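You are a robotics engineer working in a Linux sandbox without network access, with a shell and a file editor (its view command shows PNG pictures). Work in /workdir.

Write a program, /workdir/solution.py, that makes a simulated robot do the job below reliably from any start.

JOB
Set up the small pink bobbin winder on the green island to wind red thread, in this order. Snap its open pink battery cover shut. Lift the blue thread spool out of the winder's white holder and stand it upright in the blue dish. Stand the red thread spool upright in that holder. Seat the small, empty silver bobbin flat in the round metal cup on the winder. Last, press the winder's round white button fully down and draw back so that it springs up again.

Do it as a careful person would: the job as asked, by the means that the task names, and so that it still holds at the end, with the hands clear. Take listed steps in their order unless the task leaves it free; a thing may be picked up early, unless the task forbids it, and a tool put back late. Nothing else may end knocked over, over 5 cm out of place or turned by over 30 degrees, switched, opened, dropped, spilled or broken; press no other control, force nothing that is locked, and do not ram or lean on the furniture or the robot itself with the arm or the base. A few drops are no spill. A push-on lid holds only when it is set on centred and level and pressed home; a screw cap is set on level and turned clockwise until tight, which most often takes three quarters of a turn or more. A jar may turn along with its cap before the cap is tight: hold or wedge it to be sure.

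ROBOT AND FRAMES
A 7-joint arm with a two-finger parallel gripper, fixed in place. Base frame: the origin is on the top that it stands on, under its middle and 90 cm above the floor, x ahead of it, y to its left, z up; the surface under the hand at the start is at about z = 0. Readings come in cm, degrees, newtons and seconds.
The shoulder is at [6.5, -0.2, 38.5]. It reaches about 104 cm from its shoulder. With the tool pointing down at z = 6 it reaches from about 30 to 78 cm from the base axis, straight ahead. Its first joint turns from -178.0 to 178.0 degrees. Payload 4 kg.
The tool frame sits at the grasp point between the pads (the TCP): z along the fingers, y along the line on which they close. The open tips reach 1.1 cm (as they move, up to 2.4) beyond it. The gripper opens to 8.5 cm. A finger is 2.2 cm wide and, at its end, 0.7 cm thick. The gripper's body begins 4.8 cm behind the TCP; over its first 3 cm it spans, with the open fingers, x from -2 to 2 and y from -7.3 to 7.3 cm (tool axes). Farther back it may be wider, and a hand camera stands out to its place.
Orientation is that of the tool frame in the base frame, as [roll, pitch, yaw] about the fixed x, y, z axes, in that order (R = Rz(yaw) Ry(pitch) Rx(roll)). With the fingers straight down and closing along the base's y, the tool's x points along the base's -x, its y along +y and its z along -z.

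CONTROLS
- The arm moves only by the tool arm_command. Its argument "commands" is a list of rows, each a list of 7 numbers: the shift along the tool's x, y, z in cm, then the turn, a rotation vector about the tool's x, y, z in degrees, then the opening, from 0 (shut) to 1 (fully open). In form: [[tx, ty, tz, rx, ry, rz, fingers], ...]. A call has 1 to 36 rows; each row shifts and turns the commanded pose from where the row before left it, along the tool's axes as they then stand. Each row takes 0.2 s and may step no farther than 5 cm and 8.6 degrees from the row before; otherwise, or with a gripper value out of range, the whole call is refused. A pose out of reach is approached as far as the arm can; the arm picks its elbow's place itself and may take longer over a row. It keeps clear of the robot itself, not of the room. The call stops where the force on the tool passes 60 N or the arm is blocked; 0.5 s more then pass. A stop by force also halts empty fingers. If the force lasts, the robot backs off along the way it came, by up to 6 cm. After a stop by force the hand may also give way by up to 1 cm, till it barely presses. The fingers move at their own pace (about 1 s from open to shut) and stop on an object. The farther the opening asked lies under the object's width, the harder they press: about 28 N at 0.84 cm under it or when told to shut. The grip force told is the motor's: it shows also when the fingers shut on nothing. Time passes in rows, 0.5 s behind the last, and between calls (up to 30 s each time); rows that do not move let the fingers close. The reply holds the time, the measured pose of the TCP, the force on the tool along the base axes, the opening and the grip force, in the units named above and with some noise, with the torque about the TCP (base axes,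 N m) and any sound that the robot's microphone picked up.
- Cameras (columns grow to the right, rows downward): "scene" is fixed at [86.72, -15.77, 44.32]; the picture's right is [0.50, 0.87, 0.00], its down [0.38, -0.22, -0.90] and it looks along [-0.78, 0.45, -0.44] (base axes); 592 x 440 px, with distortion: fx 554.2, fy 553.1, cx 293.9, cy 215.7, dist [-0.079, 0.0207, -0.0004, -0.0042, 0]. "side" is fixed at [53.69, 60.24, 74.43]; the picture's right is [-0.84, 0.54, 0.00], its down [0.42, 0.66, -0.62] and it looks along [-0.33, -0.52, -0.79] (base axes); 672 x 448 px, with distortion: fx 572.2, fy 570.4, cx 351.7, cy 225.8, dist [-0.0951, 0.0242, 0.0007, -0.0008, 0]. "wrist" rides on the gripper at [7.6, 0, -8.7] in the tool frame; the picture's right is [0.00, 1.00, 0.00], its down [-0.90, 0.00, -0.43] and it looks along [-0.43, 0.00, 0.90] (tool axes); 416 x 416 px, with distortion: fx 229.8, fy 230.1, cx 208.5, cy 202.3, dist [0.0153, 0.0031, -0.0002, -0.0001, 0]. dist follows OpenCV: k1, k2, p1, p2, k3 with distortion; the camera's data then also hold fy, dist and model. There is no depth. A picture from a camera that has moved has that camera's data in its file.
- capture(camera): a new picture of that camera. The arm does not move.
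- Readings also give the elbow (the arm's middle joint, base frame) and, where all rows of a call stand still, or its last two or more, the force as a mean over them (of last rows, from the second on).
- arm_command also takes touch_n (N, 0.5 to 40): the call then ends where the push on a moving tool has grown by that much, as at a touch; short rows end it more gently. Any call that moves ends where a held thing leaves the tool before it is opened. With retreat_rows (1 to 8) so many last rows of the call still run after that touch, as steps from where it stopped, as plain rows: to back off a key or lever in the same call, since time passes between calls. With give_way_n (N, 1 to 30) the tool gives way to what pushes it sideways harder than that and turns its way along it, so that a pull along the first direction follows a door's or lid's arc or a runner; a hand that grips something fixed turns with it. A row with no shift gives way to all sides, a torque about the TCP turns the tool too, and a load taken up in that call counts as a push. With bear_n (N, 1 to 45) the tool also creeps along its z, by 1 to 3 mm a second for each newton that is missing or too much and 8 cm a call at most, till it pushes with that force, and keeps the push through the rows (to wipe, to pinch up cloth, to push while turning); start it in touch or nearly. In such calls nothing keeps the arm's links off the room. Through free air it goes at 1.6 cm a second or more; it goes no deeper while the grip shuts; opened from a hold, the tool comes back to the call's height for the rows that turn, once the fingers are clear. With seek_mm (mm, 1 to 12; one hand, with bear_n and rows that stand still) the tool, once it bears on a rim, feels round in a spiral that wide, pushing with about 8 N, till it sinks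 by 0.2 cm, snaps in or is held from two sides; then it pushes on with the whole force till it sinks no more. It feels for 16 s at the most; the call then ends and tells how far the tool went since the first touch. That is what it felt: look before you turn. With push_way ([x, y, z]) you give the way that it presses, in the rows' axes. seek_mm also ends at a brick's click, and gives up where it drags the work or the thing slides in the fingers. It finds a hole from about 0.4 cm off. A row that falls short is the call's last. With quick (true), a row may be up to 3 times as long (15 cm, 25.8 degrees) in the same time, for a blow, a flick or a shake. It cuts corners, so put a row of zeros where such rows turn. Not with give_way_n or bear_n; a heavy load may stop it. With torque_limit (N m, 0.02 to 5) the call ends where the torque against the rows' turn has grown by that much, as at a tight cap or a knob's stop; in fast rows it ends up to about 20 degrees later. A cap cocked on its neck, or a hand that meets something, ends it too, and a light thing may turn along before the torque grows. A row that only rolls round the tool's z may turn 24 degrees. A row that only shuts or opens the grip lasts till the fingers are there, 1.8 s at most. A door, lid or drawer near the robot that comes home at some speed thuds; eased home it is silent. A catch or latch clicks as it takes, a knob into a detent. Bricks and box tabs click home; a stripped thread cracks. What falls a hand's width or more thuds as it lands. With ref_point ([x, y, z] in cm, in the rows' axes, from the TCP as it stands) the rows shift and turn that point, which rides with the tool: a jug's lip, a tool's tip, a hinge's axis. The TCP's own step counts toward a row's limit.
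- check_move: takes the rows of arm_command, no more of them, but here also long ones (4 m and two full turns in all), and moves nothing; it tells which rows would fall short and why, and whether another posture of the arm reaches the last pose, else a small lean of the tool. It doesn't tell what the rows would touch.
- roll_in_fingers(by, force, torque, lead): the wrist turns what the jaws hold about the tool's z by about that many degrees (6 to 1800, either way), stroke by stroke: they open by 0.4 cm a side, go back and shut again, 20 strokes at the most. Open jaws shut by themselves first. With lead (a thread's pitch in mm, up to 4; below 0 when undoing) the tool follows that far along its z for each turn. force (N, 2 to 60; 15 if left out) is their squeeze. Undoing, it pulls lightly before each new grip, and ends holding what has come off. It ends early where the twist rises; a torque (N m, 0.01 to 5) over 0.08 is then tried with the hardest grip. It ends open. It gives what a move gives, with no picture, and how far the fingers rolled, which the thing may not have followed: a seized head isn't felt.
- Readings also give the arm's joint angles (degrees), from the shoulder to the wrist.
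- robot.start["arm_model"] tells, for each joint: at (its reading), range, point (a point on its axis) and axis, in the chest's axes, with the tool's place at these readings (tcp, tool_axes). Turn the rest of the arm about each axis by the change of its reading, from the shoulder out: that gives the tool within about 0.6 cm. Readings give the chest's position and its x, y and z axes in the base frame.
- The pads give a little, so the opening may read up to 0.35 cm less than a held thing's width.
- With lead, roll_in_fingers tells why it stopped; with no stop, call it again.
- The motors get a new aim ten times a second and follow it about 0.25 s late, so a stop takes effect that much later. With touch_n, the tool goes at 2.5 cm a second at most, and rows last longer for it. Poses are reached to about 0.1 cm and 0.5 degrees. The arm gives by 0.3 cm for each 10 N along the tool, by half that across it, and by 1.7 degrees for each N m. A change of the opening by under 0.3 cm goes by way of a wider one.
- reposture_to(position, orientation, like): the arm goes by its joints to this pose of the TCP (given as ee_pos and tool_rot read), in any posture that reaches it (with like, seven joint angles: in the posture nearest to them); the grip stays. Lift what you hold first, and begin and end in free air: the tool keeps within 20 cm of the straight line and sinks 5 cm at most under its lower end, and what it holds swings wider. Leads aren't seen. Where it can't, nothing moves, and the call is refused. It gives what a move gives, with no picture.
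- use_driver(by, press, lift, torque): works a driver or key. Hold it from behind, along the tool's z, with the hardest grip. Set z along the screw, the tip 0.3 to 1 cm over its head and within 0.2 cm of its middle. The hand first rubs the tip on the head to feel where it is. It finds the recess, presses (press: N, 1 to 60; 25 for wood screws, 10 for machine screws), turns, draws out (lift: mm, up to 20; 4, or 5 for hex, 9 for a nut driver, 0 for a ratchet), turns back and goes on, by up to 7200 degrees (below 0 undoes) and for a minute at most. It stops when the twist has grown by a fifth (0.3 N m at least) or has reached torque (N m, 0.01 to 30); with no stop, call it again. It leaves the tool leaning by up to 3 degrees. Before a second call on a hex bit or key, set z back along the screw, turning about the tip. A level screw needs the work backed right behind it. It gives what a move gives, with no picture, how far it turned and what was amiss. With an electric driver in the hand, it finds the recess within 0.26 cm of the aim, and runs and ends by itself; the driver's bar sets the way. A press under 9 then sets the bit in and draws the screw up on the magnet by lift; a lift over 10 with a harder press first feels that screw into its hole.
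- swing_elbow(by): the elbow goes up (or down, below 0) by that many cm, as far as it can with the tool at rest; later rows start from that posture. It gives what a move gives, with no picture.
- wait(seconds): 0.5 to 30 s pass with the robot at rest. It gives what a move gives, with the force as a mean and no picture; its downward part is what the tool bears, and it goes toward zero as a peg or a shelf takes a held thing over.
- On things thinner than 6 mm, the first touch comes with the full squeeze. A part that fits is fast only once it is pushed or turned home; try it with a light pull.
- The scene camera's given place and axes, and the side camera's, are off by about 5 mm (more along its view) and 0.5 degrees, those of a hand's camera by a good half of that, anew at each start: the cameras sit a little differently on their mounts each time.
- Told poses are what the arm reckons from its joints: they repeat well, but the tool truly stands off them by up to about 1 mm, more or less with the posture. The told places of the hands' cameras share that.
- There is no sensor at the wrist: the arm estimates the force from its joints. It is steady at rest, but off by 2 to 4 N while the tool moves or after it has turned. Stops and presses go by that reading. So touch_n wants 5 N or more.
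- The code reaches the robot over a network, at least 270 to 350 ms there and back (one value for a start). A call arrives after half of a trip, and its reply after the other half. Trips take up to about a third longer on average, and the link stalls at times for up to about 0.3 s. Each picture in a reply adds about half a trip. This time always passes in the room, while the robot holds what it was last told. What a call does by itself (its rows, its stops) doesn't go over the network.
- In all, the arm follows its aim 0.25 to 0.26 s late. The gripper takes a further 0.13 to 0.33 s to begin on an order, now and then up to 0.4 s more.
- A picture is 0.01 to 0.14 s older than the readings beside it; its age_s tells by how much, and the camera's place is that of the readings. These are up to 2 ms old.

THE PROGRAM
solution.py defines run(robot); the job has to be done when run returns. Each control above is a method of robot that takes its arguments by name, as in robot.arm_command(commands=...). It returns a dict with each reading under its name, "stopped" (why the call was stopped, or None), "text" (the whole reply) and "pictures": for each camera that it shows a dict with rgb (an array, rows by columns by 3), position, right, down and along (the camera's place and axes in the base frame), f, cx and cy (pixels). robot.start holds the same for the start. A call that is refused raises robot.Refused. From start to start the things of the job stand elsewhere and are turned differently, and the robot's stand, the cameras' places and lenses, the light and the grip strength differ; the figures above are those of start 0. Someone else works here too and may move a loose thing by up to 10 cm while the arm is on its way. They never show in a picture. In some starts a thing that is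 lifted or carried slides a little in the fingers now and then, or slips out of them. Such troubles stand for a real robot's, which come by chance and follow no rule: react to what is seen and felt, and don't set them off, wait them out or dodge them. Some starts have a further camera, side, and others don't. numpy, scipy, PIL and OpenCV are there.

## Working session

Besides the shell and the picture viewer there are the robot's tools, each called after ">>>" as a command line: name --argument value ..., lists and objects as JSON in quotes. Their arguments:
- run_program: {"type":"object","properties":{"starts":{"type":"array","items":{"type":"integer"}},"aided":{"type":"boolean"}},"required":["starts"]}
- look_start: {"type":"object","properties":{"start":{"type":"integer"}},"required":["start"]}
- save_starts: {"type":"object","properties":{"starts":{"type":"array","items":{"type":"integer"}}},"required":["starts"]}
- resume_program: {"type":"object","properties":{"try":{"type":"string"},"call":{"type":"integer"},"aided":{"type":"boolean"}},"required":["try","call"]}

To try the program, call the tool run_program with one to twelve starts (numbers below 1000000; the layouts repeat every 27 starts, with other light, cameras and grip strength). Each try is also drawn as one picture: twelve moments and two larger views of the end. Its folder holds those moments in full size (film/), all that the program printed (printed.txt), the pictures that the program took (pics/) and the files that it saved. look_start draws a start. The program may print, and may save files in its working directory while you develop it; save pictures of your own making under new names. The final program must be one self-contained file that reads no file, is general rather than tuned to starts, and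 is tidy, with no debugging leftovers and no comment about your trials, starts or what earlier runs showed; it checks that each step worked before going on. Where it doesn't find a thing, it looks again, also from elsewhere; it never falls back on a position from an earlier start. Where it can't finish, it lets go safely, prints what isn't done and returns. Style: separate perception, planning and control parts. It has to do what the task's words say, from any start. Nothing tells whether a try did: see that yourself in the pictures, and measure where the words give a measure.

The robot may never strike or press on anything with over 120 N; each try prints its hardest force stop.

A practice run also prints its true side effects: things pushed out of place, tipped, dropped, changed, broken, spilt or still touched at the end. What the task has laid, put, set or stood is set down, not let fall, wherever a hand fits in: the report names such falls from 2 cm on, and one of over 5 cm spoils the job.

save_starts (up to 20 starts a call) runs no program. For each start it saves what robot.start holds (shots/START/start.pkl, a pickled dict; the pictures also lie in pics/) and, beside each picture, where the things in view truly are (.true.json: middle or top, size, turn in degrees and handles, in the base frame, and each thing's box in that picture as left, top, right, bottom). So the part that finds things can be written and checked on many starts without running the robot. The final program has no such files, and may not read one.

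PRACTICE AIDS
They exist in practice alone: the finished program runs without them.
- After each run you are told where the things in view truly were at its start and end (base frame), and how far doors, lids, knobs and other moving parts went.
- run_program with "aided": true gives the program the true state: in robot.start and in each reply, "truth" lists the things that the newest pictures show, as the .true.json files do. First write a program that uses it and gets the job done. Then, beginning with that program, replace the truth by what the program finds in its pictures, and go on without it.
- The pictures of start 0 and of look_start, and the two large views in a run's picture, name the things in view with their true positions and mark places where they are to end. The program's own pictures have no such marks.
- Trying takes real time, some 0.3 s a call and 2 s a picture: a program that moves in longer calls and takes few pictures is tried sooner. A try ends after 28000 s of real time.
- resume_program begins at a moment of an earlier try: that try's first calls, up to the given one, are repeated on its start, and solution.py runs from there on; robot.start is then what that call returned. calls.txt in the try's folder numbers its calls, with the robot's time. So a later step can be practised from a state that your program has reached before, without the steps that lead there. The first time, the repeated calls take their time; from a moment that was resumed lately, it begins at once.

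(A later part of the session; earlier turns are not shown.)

View /workdir/dev/m_scene0.png

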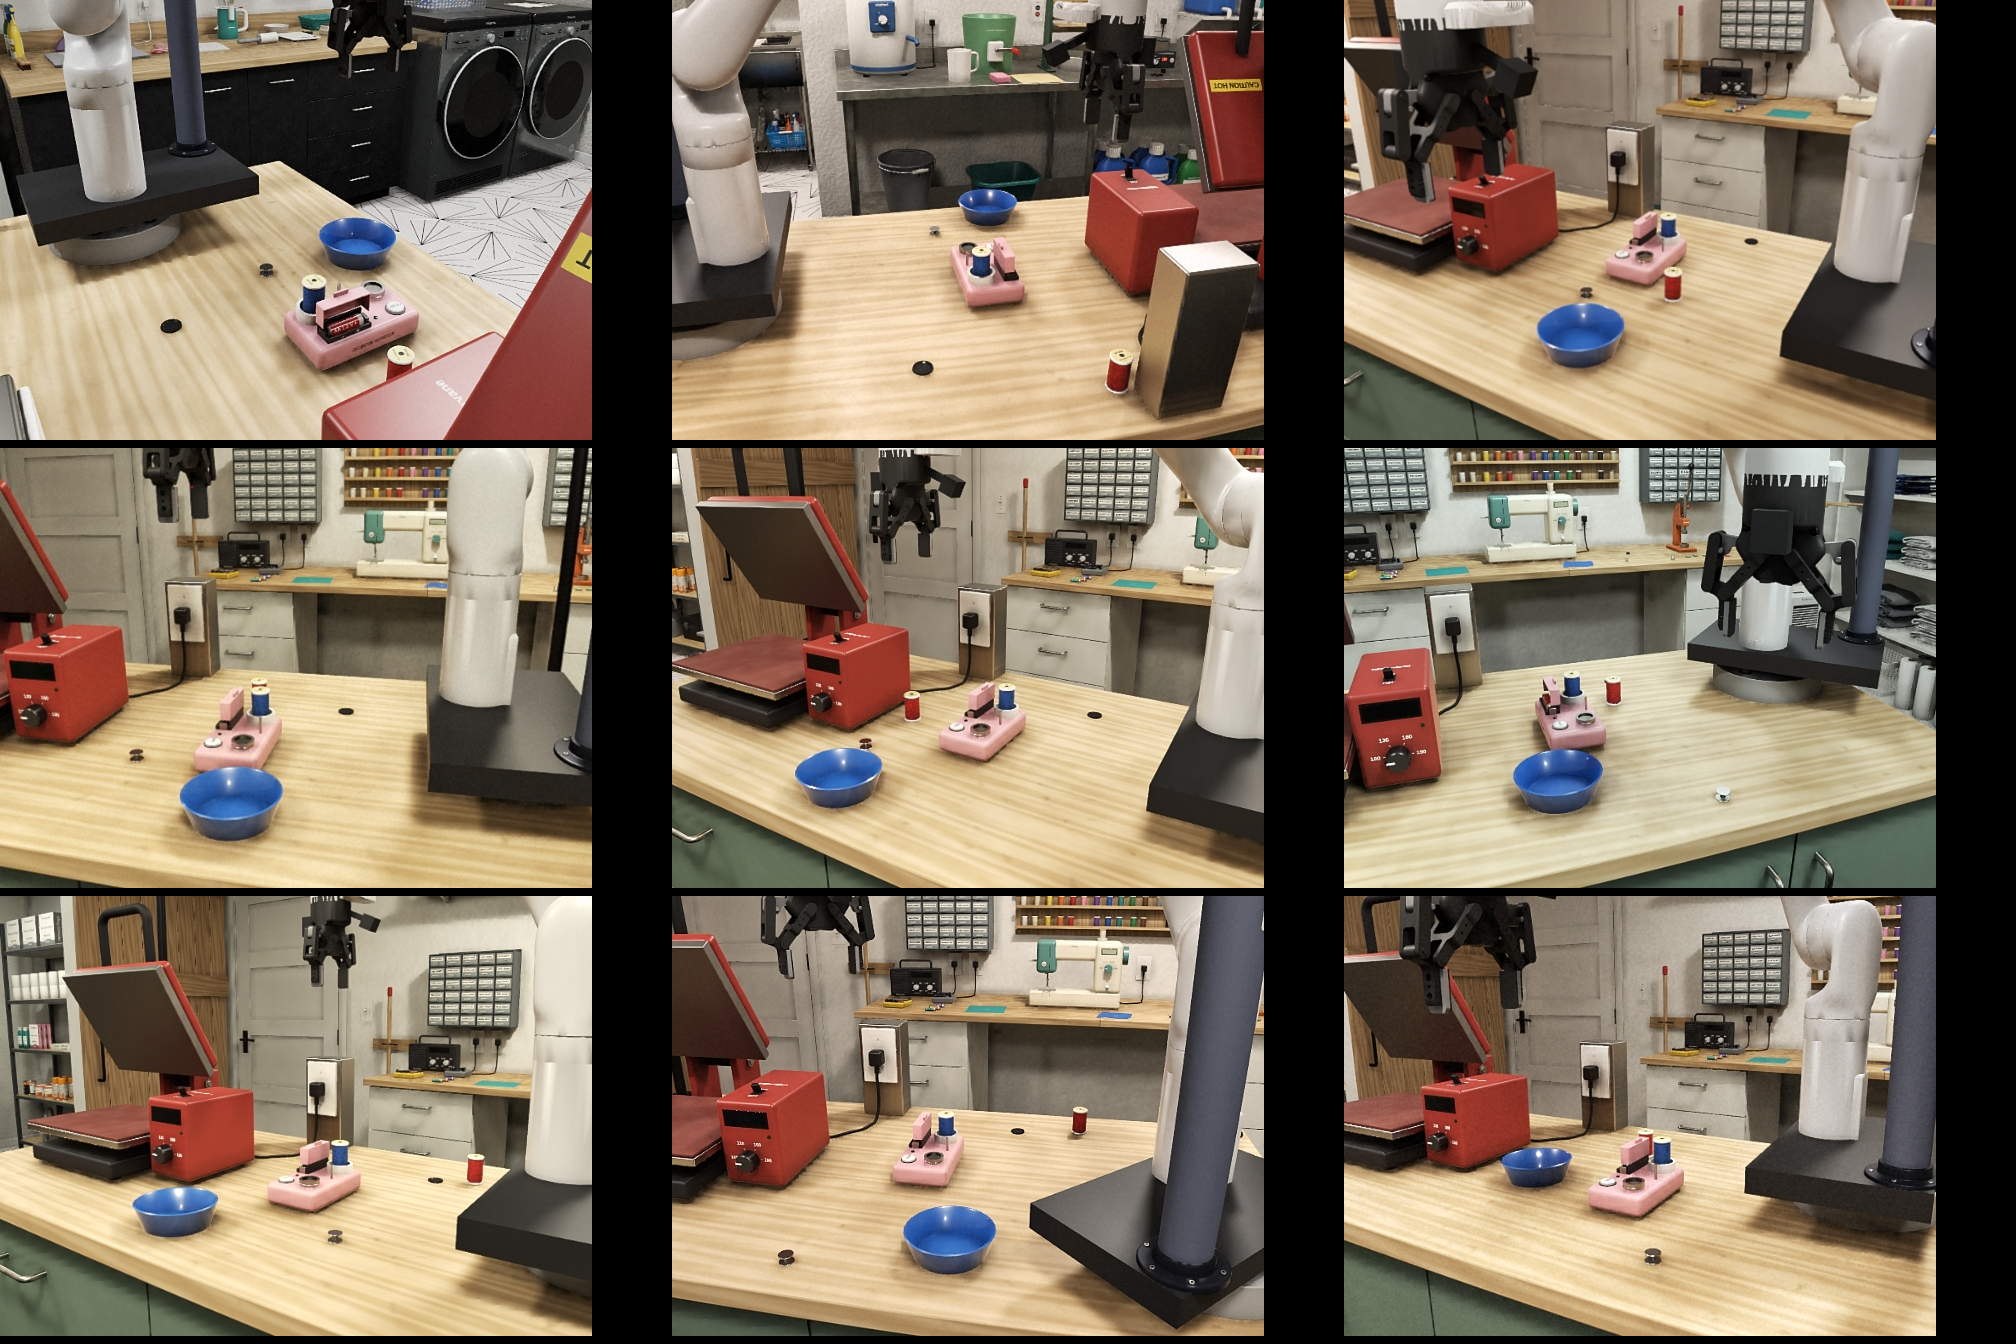

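View /workdir/dev/m_side0.png

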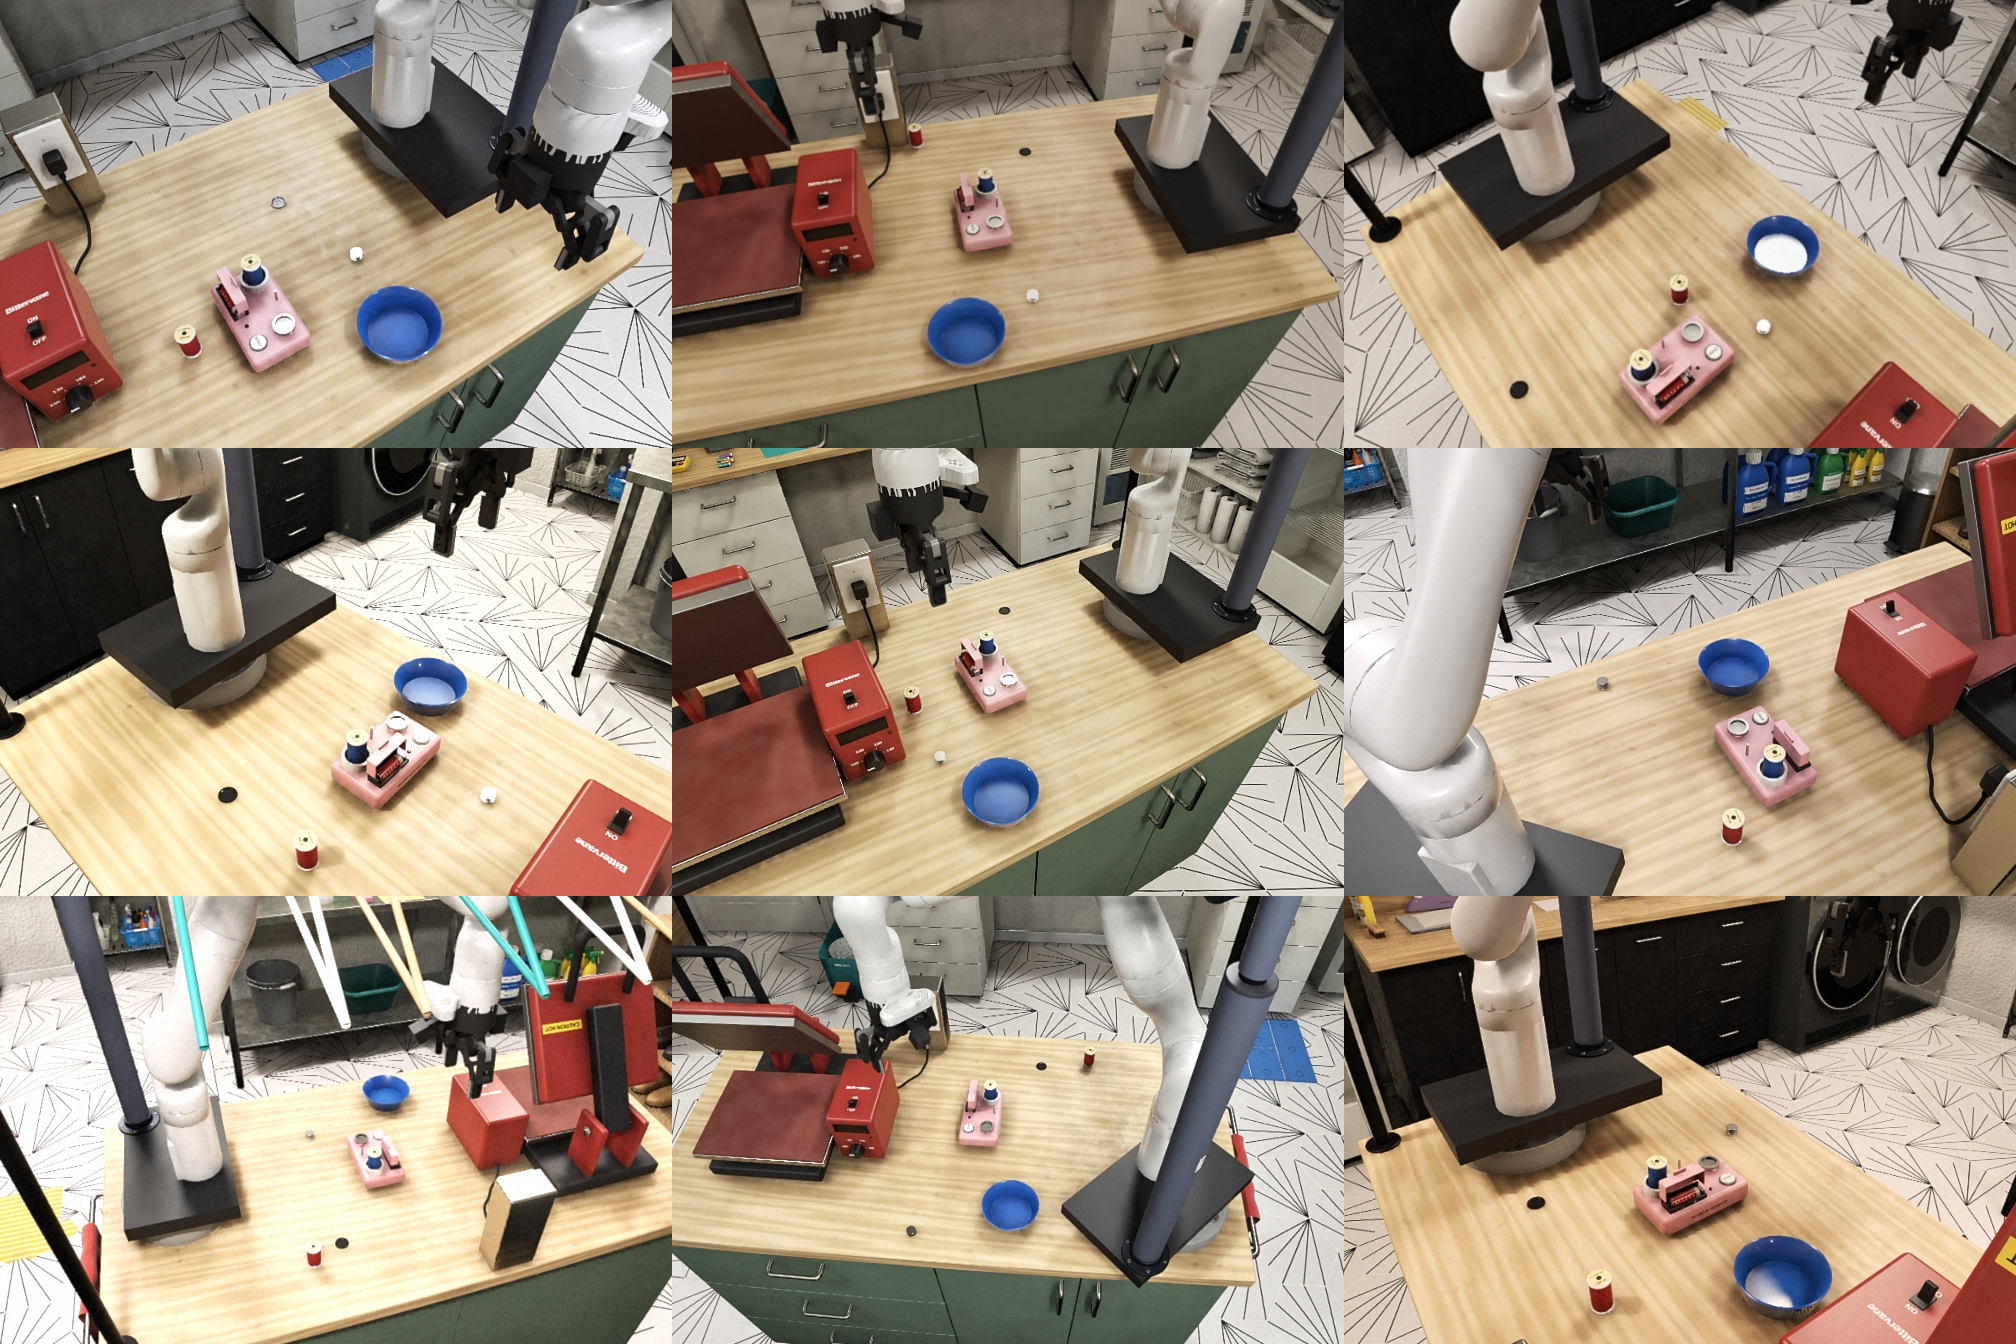

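```bash
cd /workdir; python3 - <<'E'
from PIL import Image
import os,json
W=Image.new('RGB',(5*416,3*416))
for j in range(15):
    W.paste(Image.open(f'/workdir/shots/{j}/pics/000_wrist.png'),((j%5)*416,(j//5)*416))
W.resize((1560,936)).save('dev/m_w.png')
tiles=[]
for i,c in [(0,'scene'),(1,'scene'),(3,'scene'),(8,'side'),(3,'side'),(0,'side')]:
    t=[t for t in json.load(open(f'shots/{i}/pics/000_{c}.true.json'))['things'] if t['name']=='bobbin winder'][0]
    b=t['box']; cx,cy=(b[0]+b[2])//2,(b[1]+b[3])//2
    tiles.append(Image.open(f'shots/{i}/pics/000_{c}.png').crop((cx-75,cy-70,cx+75,cy+60)).resize((600,520),Image.BICUBIC))
W=Image.new('RGB',(1800,1040))
for j,t in enumerate(tiles): W.paste(t,((j%3)*600,(j//3)*520))
W.save('dev/zoom.png')
for i in [1,4,6,10]:
  for c in ['scene','side','wrist']:
    for t in json.load(open(f'shots/{i}/pics/000_{c}.true.json'))['things']:
        if ('heat' in t['name'] or 'coat' in t['name']) and i in (6,): print(i,t)
for c in ['scene','side','wrist']:
    for t in json.load(open(f'shots/19/pics/000_{c}.true.json'))['things']:
        if t['name']=='heat press': print(t)
E
```

```text
6 {'name': 'heat press plug', 'centre': [59.5, -25.8, 12.7], 'size': [2.8, 4.8, 2.8], 'yaw': 180.0, 'tilt': 90, 'foot_top_z': [10.3, 15.1], 'box': [309, 185, 326, 209]}
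6 {'name': 'heat press switch', 'centre': [68.6, 3.9, 15.9], 'handles': [[68.6, 4.1, 16.4]], 'moves': 'turns', 'axis': [1.0, 0.0, 0.0], 'pivot': [68.6, 3.5, 15.0], 'now': -0.0, 'shut_open': [0.0, 50.0], 'box': [178, 190, 188, 200]}
6 {'name': 'heat press cord', 'centre': [62.1, -19.5, 2.5], 'corners': [[68.0, -10.3, 3.0], [59.4, -25.2, 5.2], [59.6, -25.5, 9.6], [68.0, -10.3, 3.0]], 'top_z': 10.3, 'box': [255, 209, 318, 263]}
6 {'name': 'heat press lid', 'centre': [89.0, -5.0, 28.5], 'handles': [[89.0, -0.8, 49.9]], 'moves': 'turns', 'axis': [1.0, 0.0, 0.0], 'pivot': [89.0, -17.0, 14.0], 'now': 57.7, 'shut_open': [0.0, 58.0], 'box': [62, 6, 218, 191]}
6 {'name': 'coat button', 'centre': [30.0, -19.3, 0.2], 'size': [2.8, 2.8, 0.4], 'yaw': 0.0, 'tilt': 0, 'foot_top_z': [0.0, 0.4], 'box': [428, 281, 444, 288]}
6 {'name': 'heat press plug', 'centre': [59.5, -25.8, 12.7], 'size': [2.8, 4.8, 2.8], 'yaw': 180.0, 'tilt': 90, 'foot_top_z': [10.3, 15.1]}
6 {'name': 'heat press switch', 'centre': [68.6, 3.9, 15.9], 'handles': [[68.6, 4.1, 16.4]], 'moves': 'turns', 'axis': [1.0, 0.0, 0.0], 'pivot': [68.6, 3.5, 15.0], 'now': -0.0, 'shut_open': [0.0, 50.0]}
6 {'name': 'heat press cord', 'centre': [62.1, -19.5, 2.5], 'corners': [[68.0, -10.3, 3.0], [59.4, -25.2, 5.2], [59.6, -25.5, 9.6], [68.0, -10.3, 3.0]], 'top_z': 10.3, 'box': [483, 266, 499, 324]}
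6 {'name': 'heat press lid', 'centre': [89.0, -5.0, 28.5], 'handles': [[89.0, -0.8, 49.9]], 'moves': 'turns', 'axis': [1.0, 0.0, 0.0], 'pivot': [89.0, -17.0, 14.0], 'now': 57.7, 'shut_open': [0.0, 58.0], 'box': [519, 24, 660, 238]}
6 {'name': 'coat button', 'centre': [30.0, -19.3, 0.2], 'size': [2.8, 2.8, 0.4], 'yaw': 0.0, 'tilt': 0, 'foot_top_z': [0.0, 0.4], 'box': [335, 341, 349, 353]}
6 {'name': 'heat press plug', 'centre': [59.5, -25.8, 12.7], 'size': [2.8, 4.8, 2.8], 'yaw': 180.0, 'tilt': 90, 'foot_top_z': [10.3, 15.1], 'box': [144, 197, 167, 222]}
6 {'name': 'heat press switch', 'centre': [68.6, 3.9, 15.9], 'handles': [[68.6, 4.1, 16.4]], 'moves': 'turns', 'axis': [1.0, 0.0, 0.0], 'pivot': [68.6, 3.5, 15.0], 'now': -0.0, 'shut_open': [0.0, 50.0], 'box': [342, 264, 357, 277]}
6 {'name': 'heat press cord', 'centre': [62.1, -19.5, 2.5], 'corners': [[68.0, -10.3, 3.0], [59.4, -25.2, 5.2], [59.6, -25.5, 9.6], [68.0, -10.3, 3.0]], 'top_z': 10.3, 'box': [161, 179, 247, 224]}
6 {'name': 'heat press lid', 'centre': [89.0, -5.0, 28.5], 'handles': [[89.0, -0.8, 49.9]], 'moves': 'turns', 'axis': [1.0, 0.0, 0.0], 'pivot': [89.0, -17.0, 14.0], 'now': 57.7, 'shut_open': [0.0, 58.0], 'box': [203, 301, 386, 421]}
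6 {'name': 'coat button', 'centre': [30.0, -19.3, 0.2], 'size': [2.8, 2.8, 0.4], 'yaw': 0.0, 'tilt': 0, 'foot_top_z': [0.0, 0.4], 'box': [191, -14, 209, -3]}
{'name': 'heat press', 'centre': [83.7, 1.5, 8.5], 'size': [40.5, 37.0, 17.0], 'yaw': -180.0, 'tilt': 0, 'foot_top_z': [0.0, 17.0], 'box': [-16, 171, 174, 272]}
{'name': 'heat press', 'centre': [83.7, 1.5, 8.5], 'size': [40.5, 37.0, 17.0], 'yaw': -180.0, 'tilt': 0, 'foot_top_z': [0.0, 17.0], 'box': [481, 109, 709, 322]}
{'name': 'heat press', 'centre': [83.7, 1.5, 8.5], 'size': [40.5, 37.0, 17.0], 'yaw': -180.0, 'tilt': 0, 'foot_top_z': [0.0, 17.0], 'box': [102, 201, 300, 378]}
```

View /workdir/dev/m_w.png

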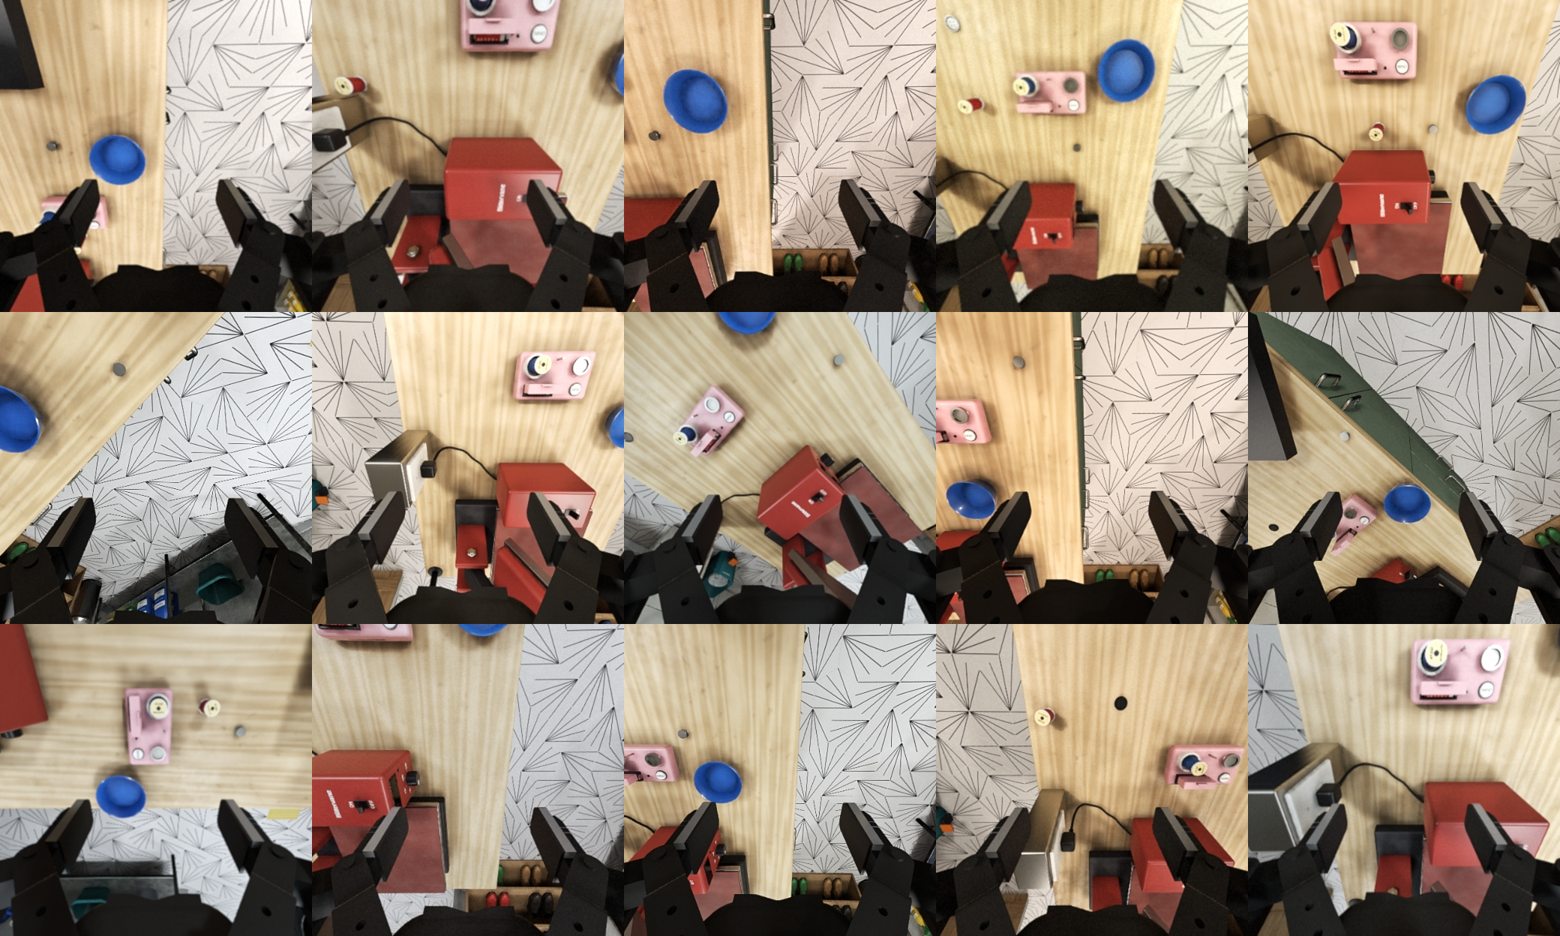

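View /workdir/dev/zoom.png

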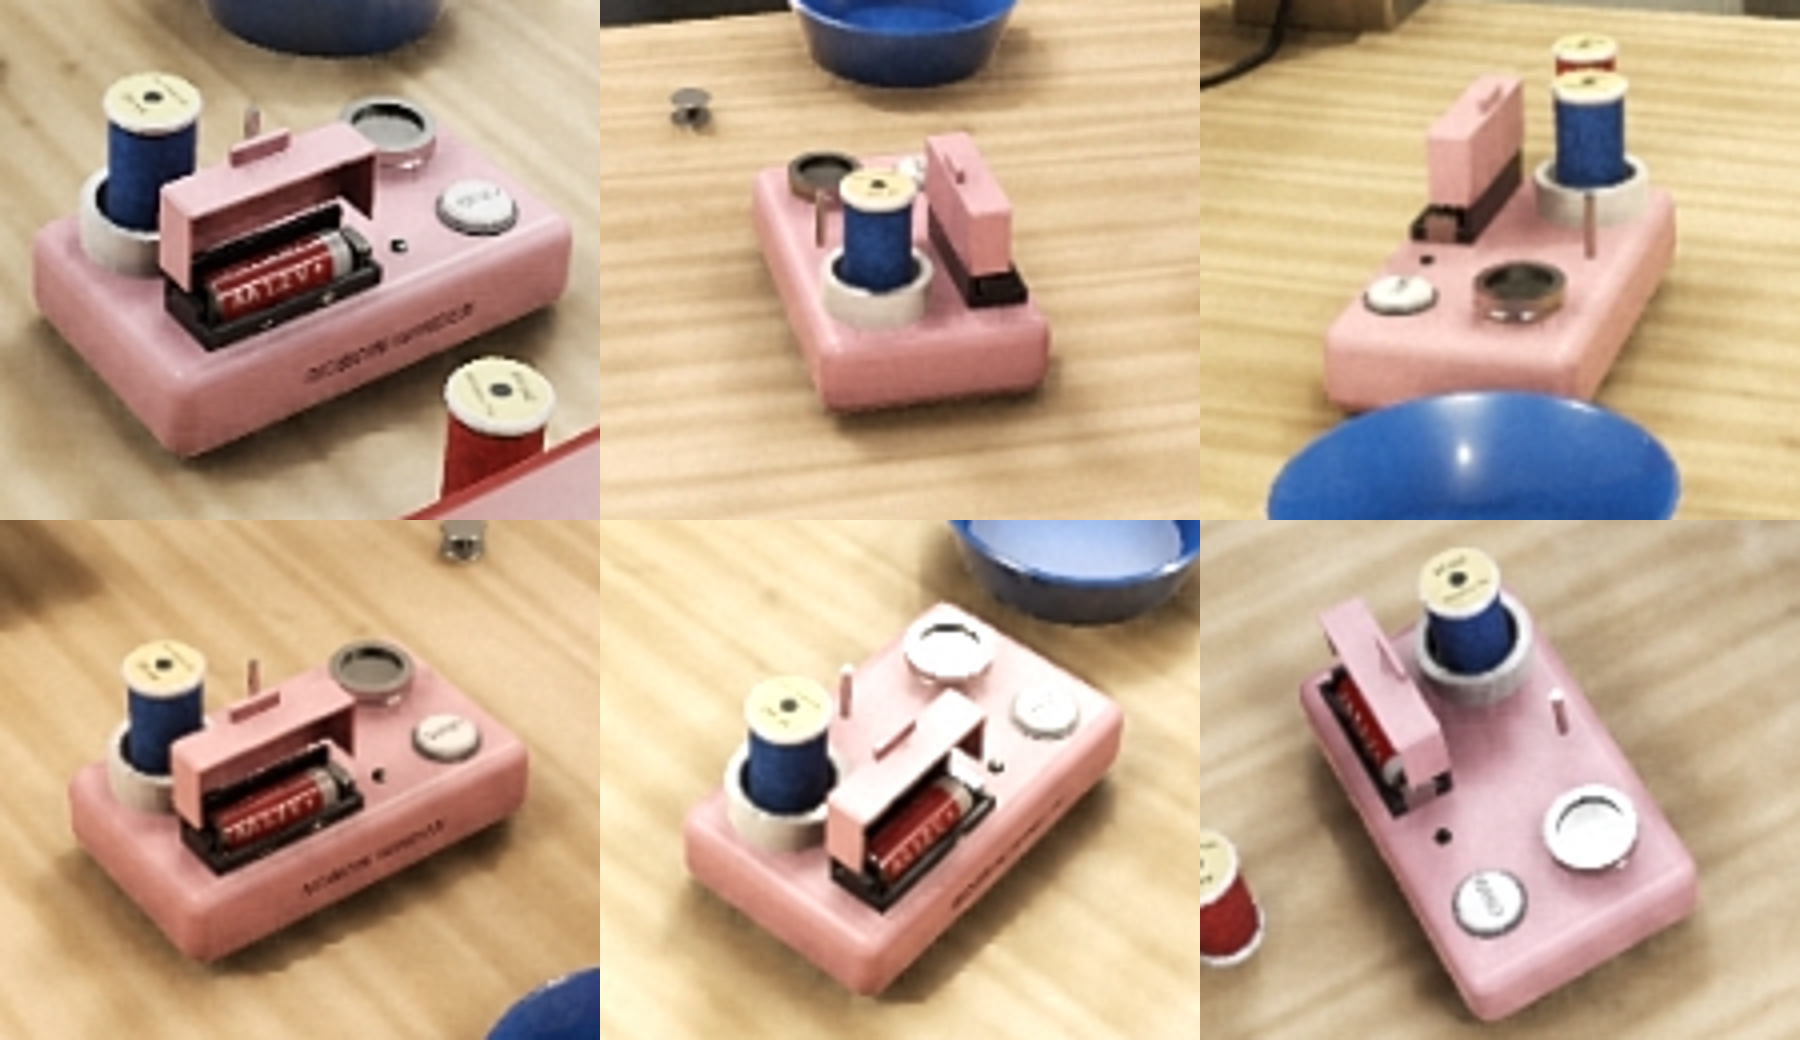

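View /workdir/dev/m_scene1.png

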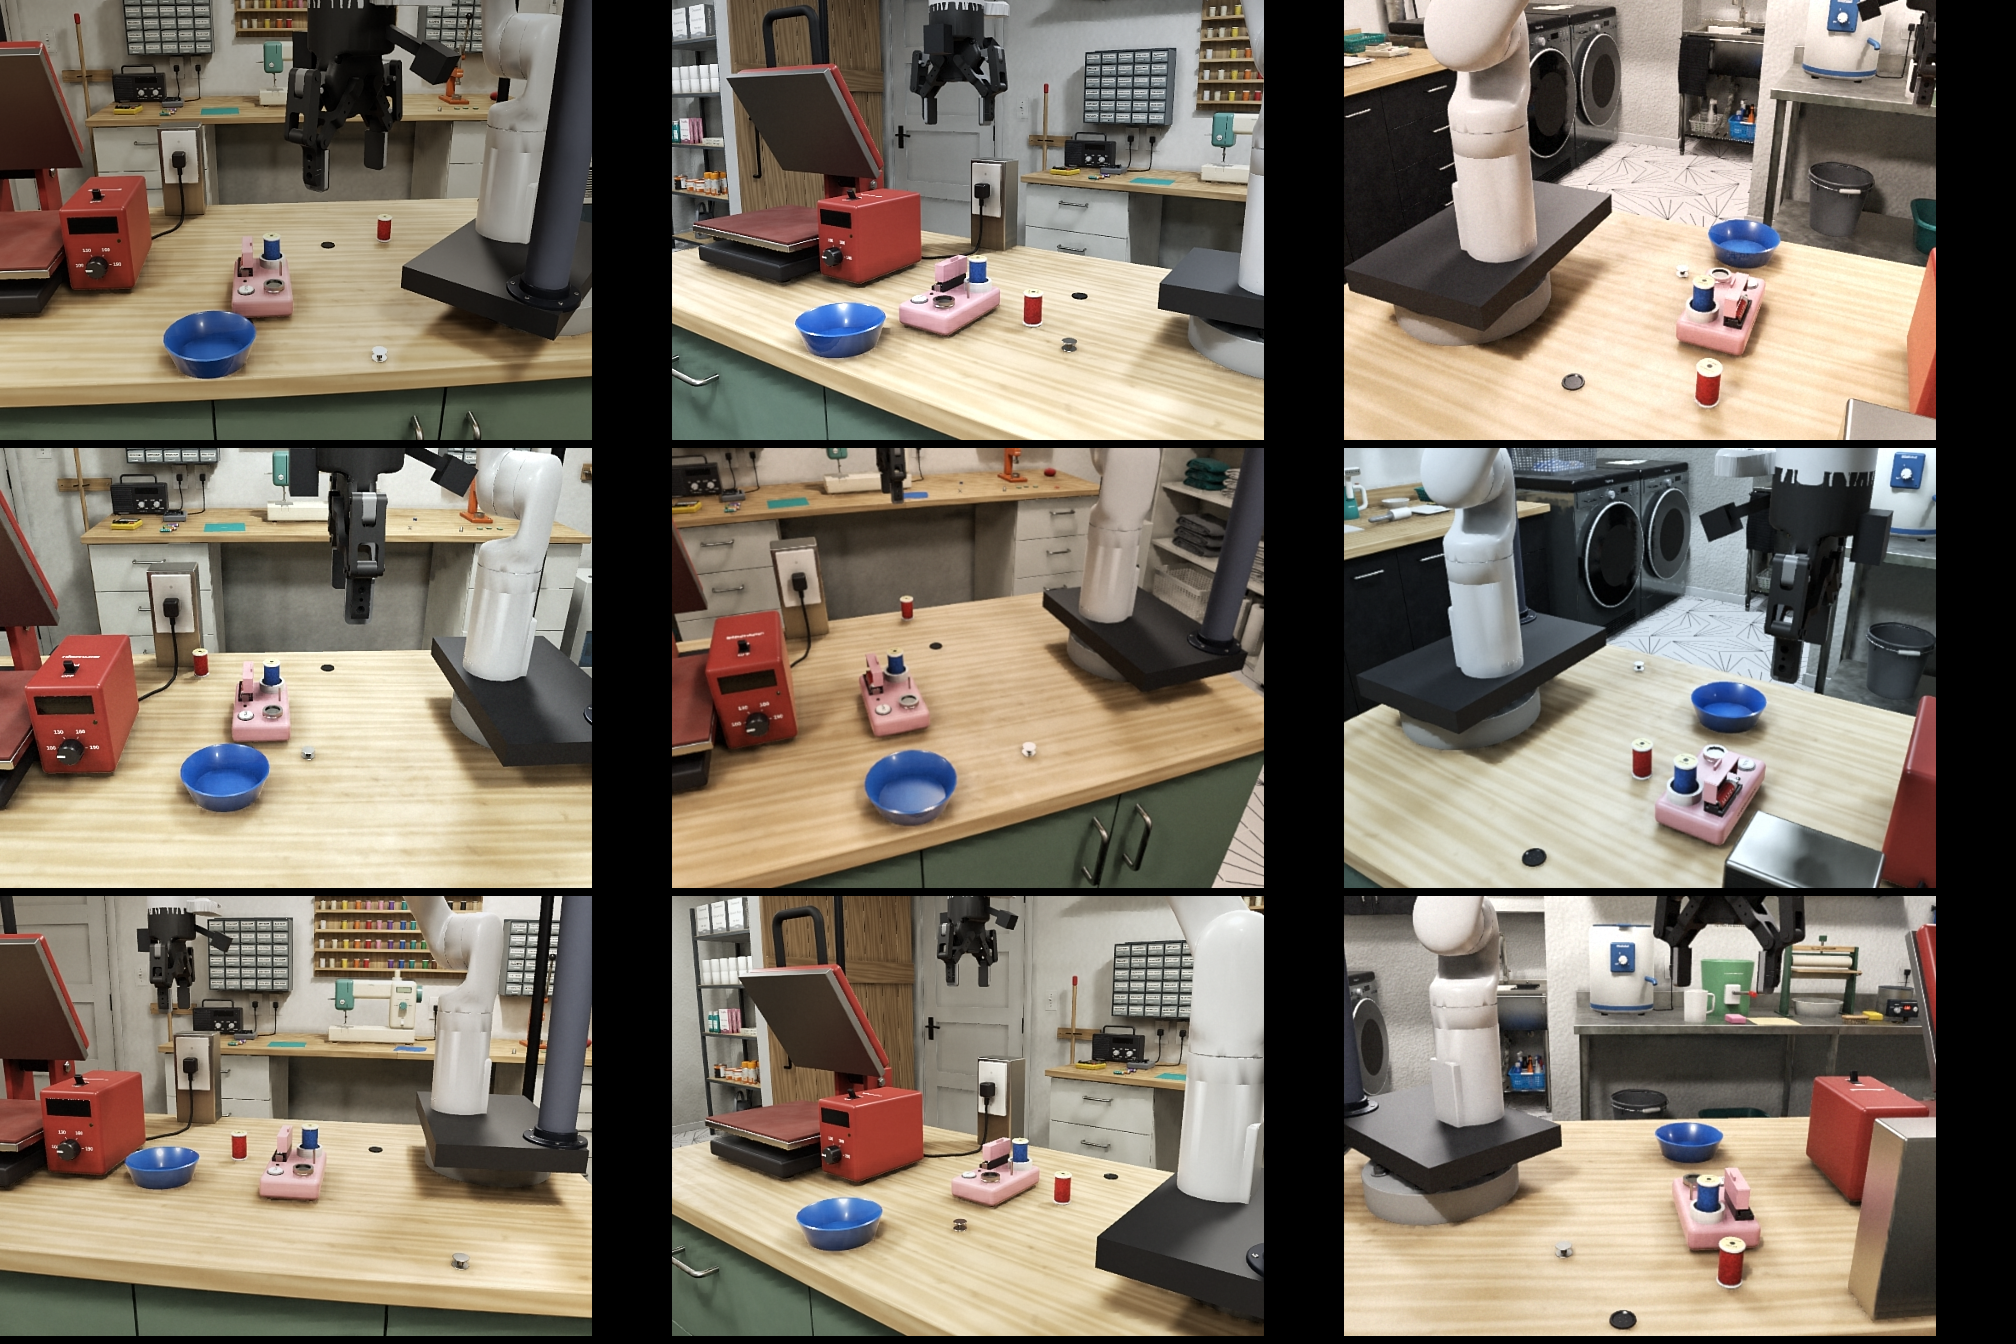

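View /workdir/dev/m_scene2.png

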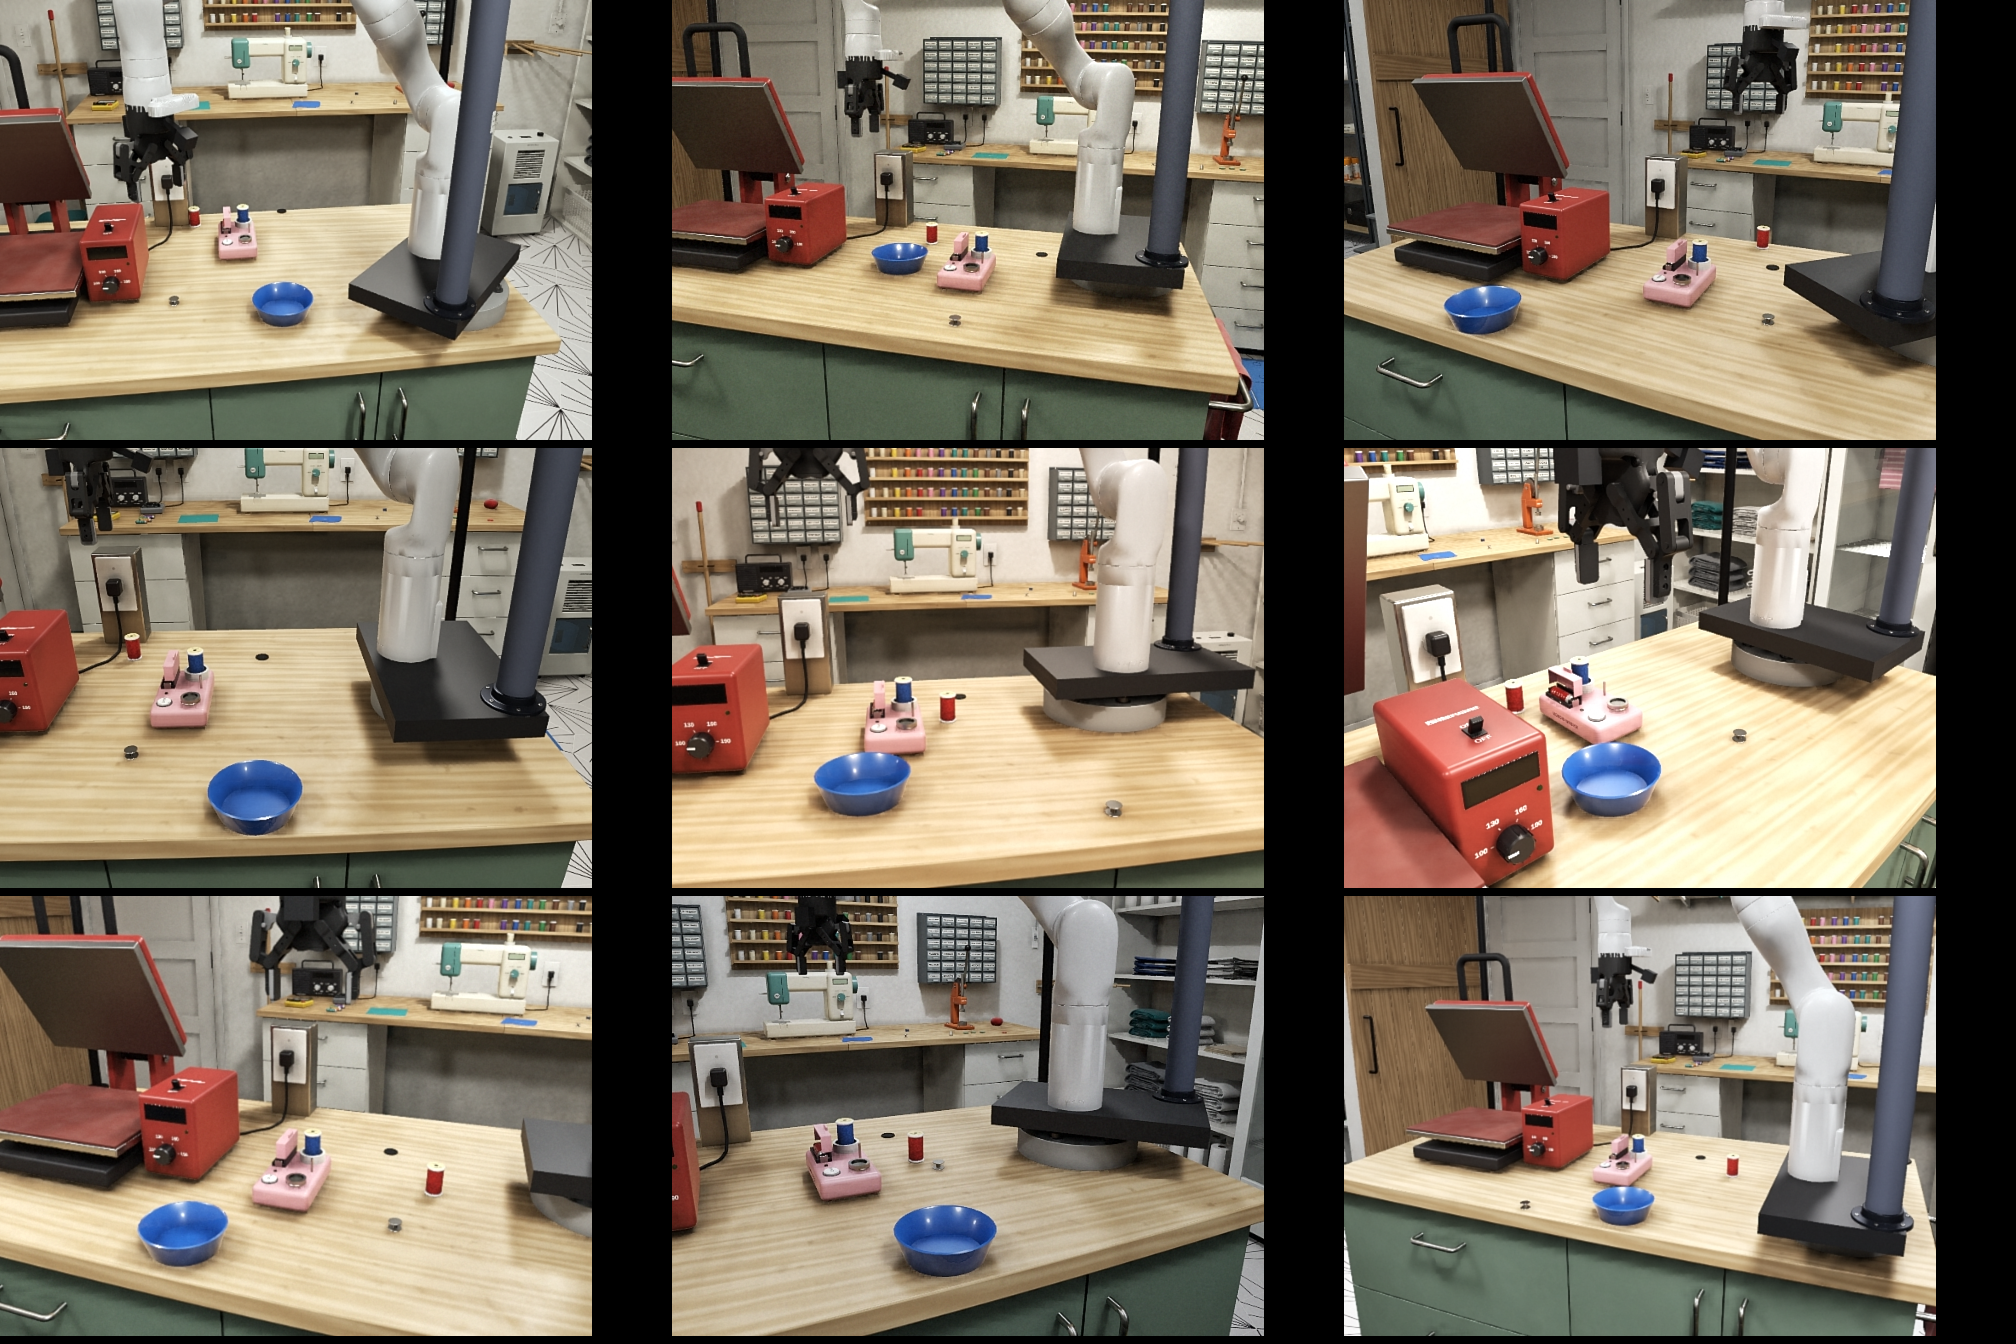

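```bash
cd /workdir; cat > dev/summ2.py <<'E'
import pickle,json,glob,numpy as np
def truth(i):
    T={}
    for f in glob.glob(f'/workdir/shots/{i}/pics/*.true.json'):
        for t in json.load(open(f))['things']:
            n=t['name']
            if n=='thread spool': n='blue' if t['centre'][2]>4 else 'red'
            T[n]=t
    return T
if __name__=='__main__':
  for i in range(27):
    T=truth(i); s=pickle.load(open(f'shots/{i}/start.pkl','rb'))
    ax=np.array(T['winder battery cover']['axis'][:2]); v=-ax; u=np.array([v[1],-v[0]])
    piv=np.array(T['winder battery cover']['pivot'][:2]); c=piv-1.4*u+3*v
    def L(p): 
        d=np.array(p[:2])-c; return (round(d@u),round(d@v))
    print(i,'yaw',round(np.degrees(np.arctan2(u[1],u[0]))),'base',L([0,0]),{k[-6:]:L(T[k]['centre']) for k in ['red','empty bobbin','button dish','coat button','heat press switch','heat press plug'] if k in T}, 'j7',s['joint angles'][0],s['joint angles'][6])
E
python3 dev/summ2.py
```

```text
0 yaw 0 base (-43, -18) {'red': (10, -1), 'bobbin': (-18, -2), 'n dish': (-16, 12)} j7 66.4 101.3
1 yaw 0 base (-43, 0) {'red': (10, -28), 'bobbin': (-5, 19), 'n dish': (7, 25), 'switch': (26, 4), 's plug': (16, -26)} j7 20.0 -147.8
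2 yaw 0 base (-43, 4) {'red': (-9, 8), 'bobbin': (4, 14), 'n dish': (-4, 26), 'switch': (26, 12)} j7 43.3 127.9
3 yaw 0 base (-38, -4) {'red': (2, -19), 'bobbin': (14, 5), 'n dish': (-4, 16), 'switch': (30, 0)} j7 -17.0 144.3
4 yaw 0 base (-43, -3) {'red': (15, -1), 'bobbin': (16, 12), 'n dish': (10, 24), 'switch': (26, 6), 's plug': (16, -24)} j7 51.4 -145.9
5 yaw -45 base (-43, -8) {'red': (-10, -9), 'bobbin': (-15, 26), 'n dish': (5, 18)} j7 -16.0 138.5
6 yaw 0 base (-43, 0) {'red': (-19, -22), 'bobbin': (-12, 13), 'n dish': (10, 21), 'button': (-13, -19), 'switch': (26, 4), 's plug': (16, -26)} j7 3.4 -141.1
7 yaw 45 base (-43, 20) {'red': (-25, -21), 'bobbin': (11, 30), 'n dish': (-9, 24), 'switch': (26, 9), 's plug': (17, -21)} j7 40.0 138.0
8 yaw 0 base (-31, -14) {'red': (9, -20), 'bobbin': (-11, 17), 'n dish': (20, 0)} j7 56.8 116.8
9 yaw 45 base (-43, 5) {'red': (-25, -21), 'bobbin': (-15, 18), 'n dish': (7, 16)} j7 83.0 88.5
10 yaw -90 base (-43, -14) {'red': (-12, -4), 'bobbin': (-20, 1), 'n dish': (7, 16), 'button': (-13, -19), 'switch': (26, -5), 's plug': (16, -35)} j7 -71.6 -97.6
11 yaw 0 base (-35, -9) {'red': (2, -16), 'bobbin': (-9, 9), 'n dish': (-2, 19), 'switch': (29, 0)} j7 13.9 138.8
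12 yaw 0 base (-43, 2) {'red': (12, -17), 'bobbin': (-7, 11), 'n dish': (5, 18), 'switch': (26, 11)} j7 41.1 129.4
13 yaw 0 base (-48, -4) {'red': (-11, -34), 'bobbin': (-17, 18), 'n dish': (2, 21), 'button': (-13, -19), 'switch': (21, 0), 's plug': (12, -30)} j7 -12.7 -138.4
14 yaw 0 base (-43, 1) {'red': (-11, 1), 'bobbin': (-28, 29), 'n dish': (-7, 21), 'switch': (26, 10), 's plug': (16, -20)} j7 16.2 -144.5
15 yaw 0 base (-33, -14) {'red': (12, -10), 'bobbin': (-23, 23), 'n dish': (22, 1), 'switch': (36, 0), 's plug': (27, -30)} j7 51.2 -145.3
16 yaw 0 base (-43, 6) {'red': (-12, -2), 'bobbin': (-5, 16), 'n dish': (7, 28), 'switch': (26, 10), 's plug': (16, -20)} j7 15.2 -147.0
17 yaw -45 base (-38, 13) {'red': (-1, -13), 'bobbin': (-19, -6), 'n dish': (1, 25), 'button': (-13, -19), 'switch': (26, 17), 's plug': (17, -13)} j7 -55.6 -71.8
18 yaw 45 base (-43, 30) {'red': (11, -13), 'bobbin': (14, 23), 'n dish': (-8, 30), 'switch': (26, 19)} j7 53.5 130.3
19 yaw 0 base (-31, -9) {'red': (14, -21), 'bobbin': (-3, 21), 'n dish': (16, -3), 'switch': (38, 0), 's plug': (29, -30)} j7 45.3 -140.5
20 yaw 45 base (-43, -1) {'red': (-8, -31), 'bobbin': (-17, 6), 'n dish': (24, 25), 'button': (-13, -19), 'switch': (26, 3), 's plug': (17, -27)} j7 41.7 160.1
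21 yaw 0 base (-43, 1) {'red': (13, -20), 'bobbin': (6, 14), 'n dish': (-13, 27), 'switch': (26, 4), 's plug': (16, -25)} j7 37.7 -132.4
22 yaw -90 base (-38, -7) {'red': (-9, -7), 'bobbin': (-25, 28), 'n dish': (4, 19), 'switch': (26, 7), 's plug': (16, -23)} j7 -77.3 -101.4
23 yaw 0 base (-43, 8) {'red': (6, -11), 'bobbin': (-13, 19), 'n dish': (9, 16), 'switch': (26, 17), 's plug': (16, -13)} j7 -4.7 143.7
24 yaw -90 base (-48, -9) {'red': (-22, -5), 'bobbin': (-18, 7), 'n dish': (9, 20), 'switch': (20, 0)} j7 -66.8 -109.0
25 yaw -45 base (-43, 2) {'red': (-14, -4), 'bobbin': (-16, 1), 'n dish': (-7, 27), 'button': (-13, -19), 's plug': (17, -24)} j7 -69.8 -58.1
26 yaw 0 base (-49, 11) {'red': (-24, -9), 'bobbin': (11, 24), 'n dish': (-9, 20), 'switch': (20, 0), 's plug': (11, -30)} j7 10.6 -142.1
```

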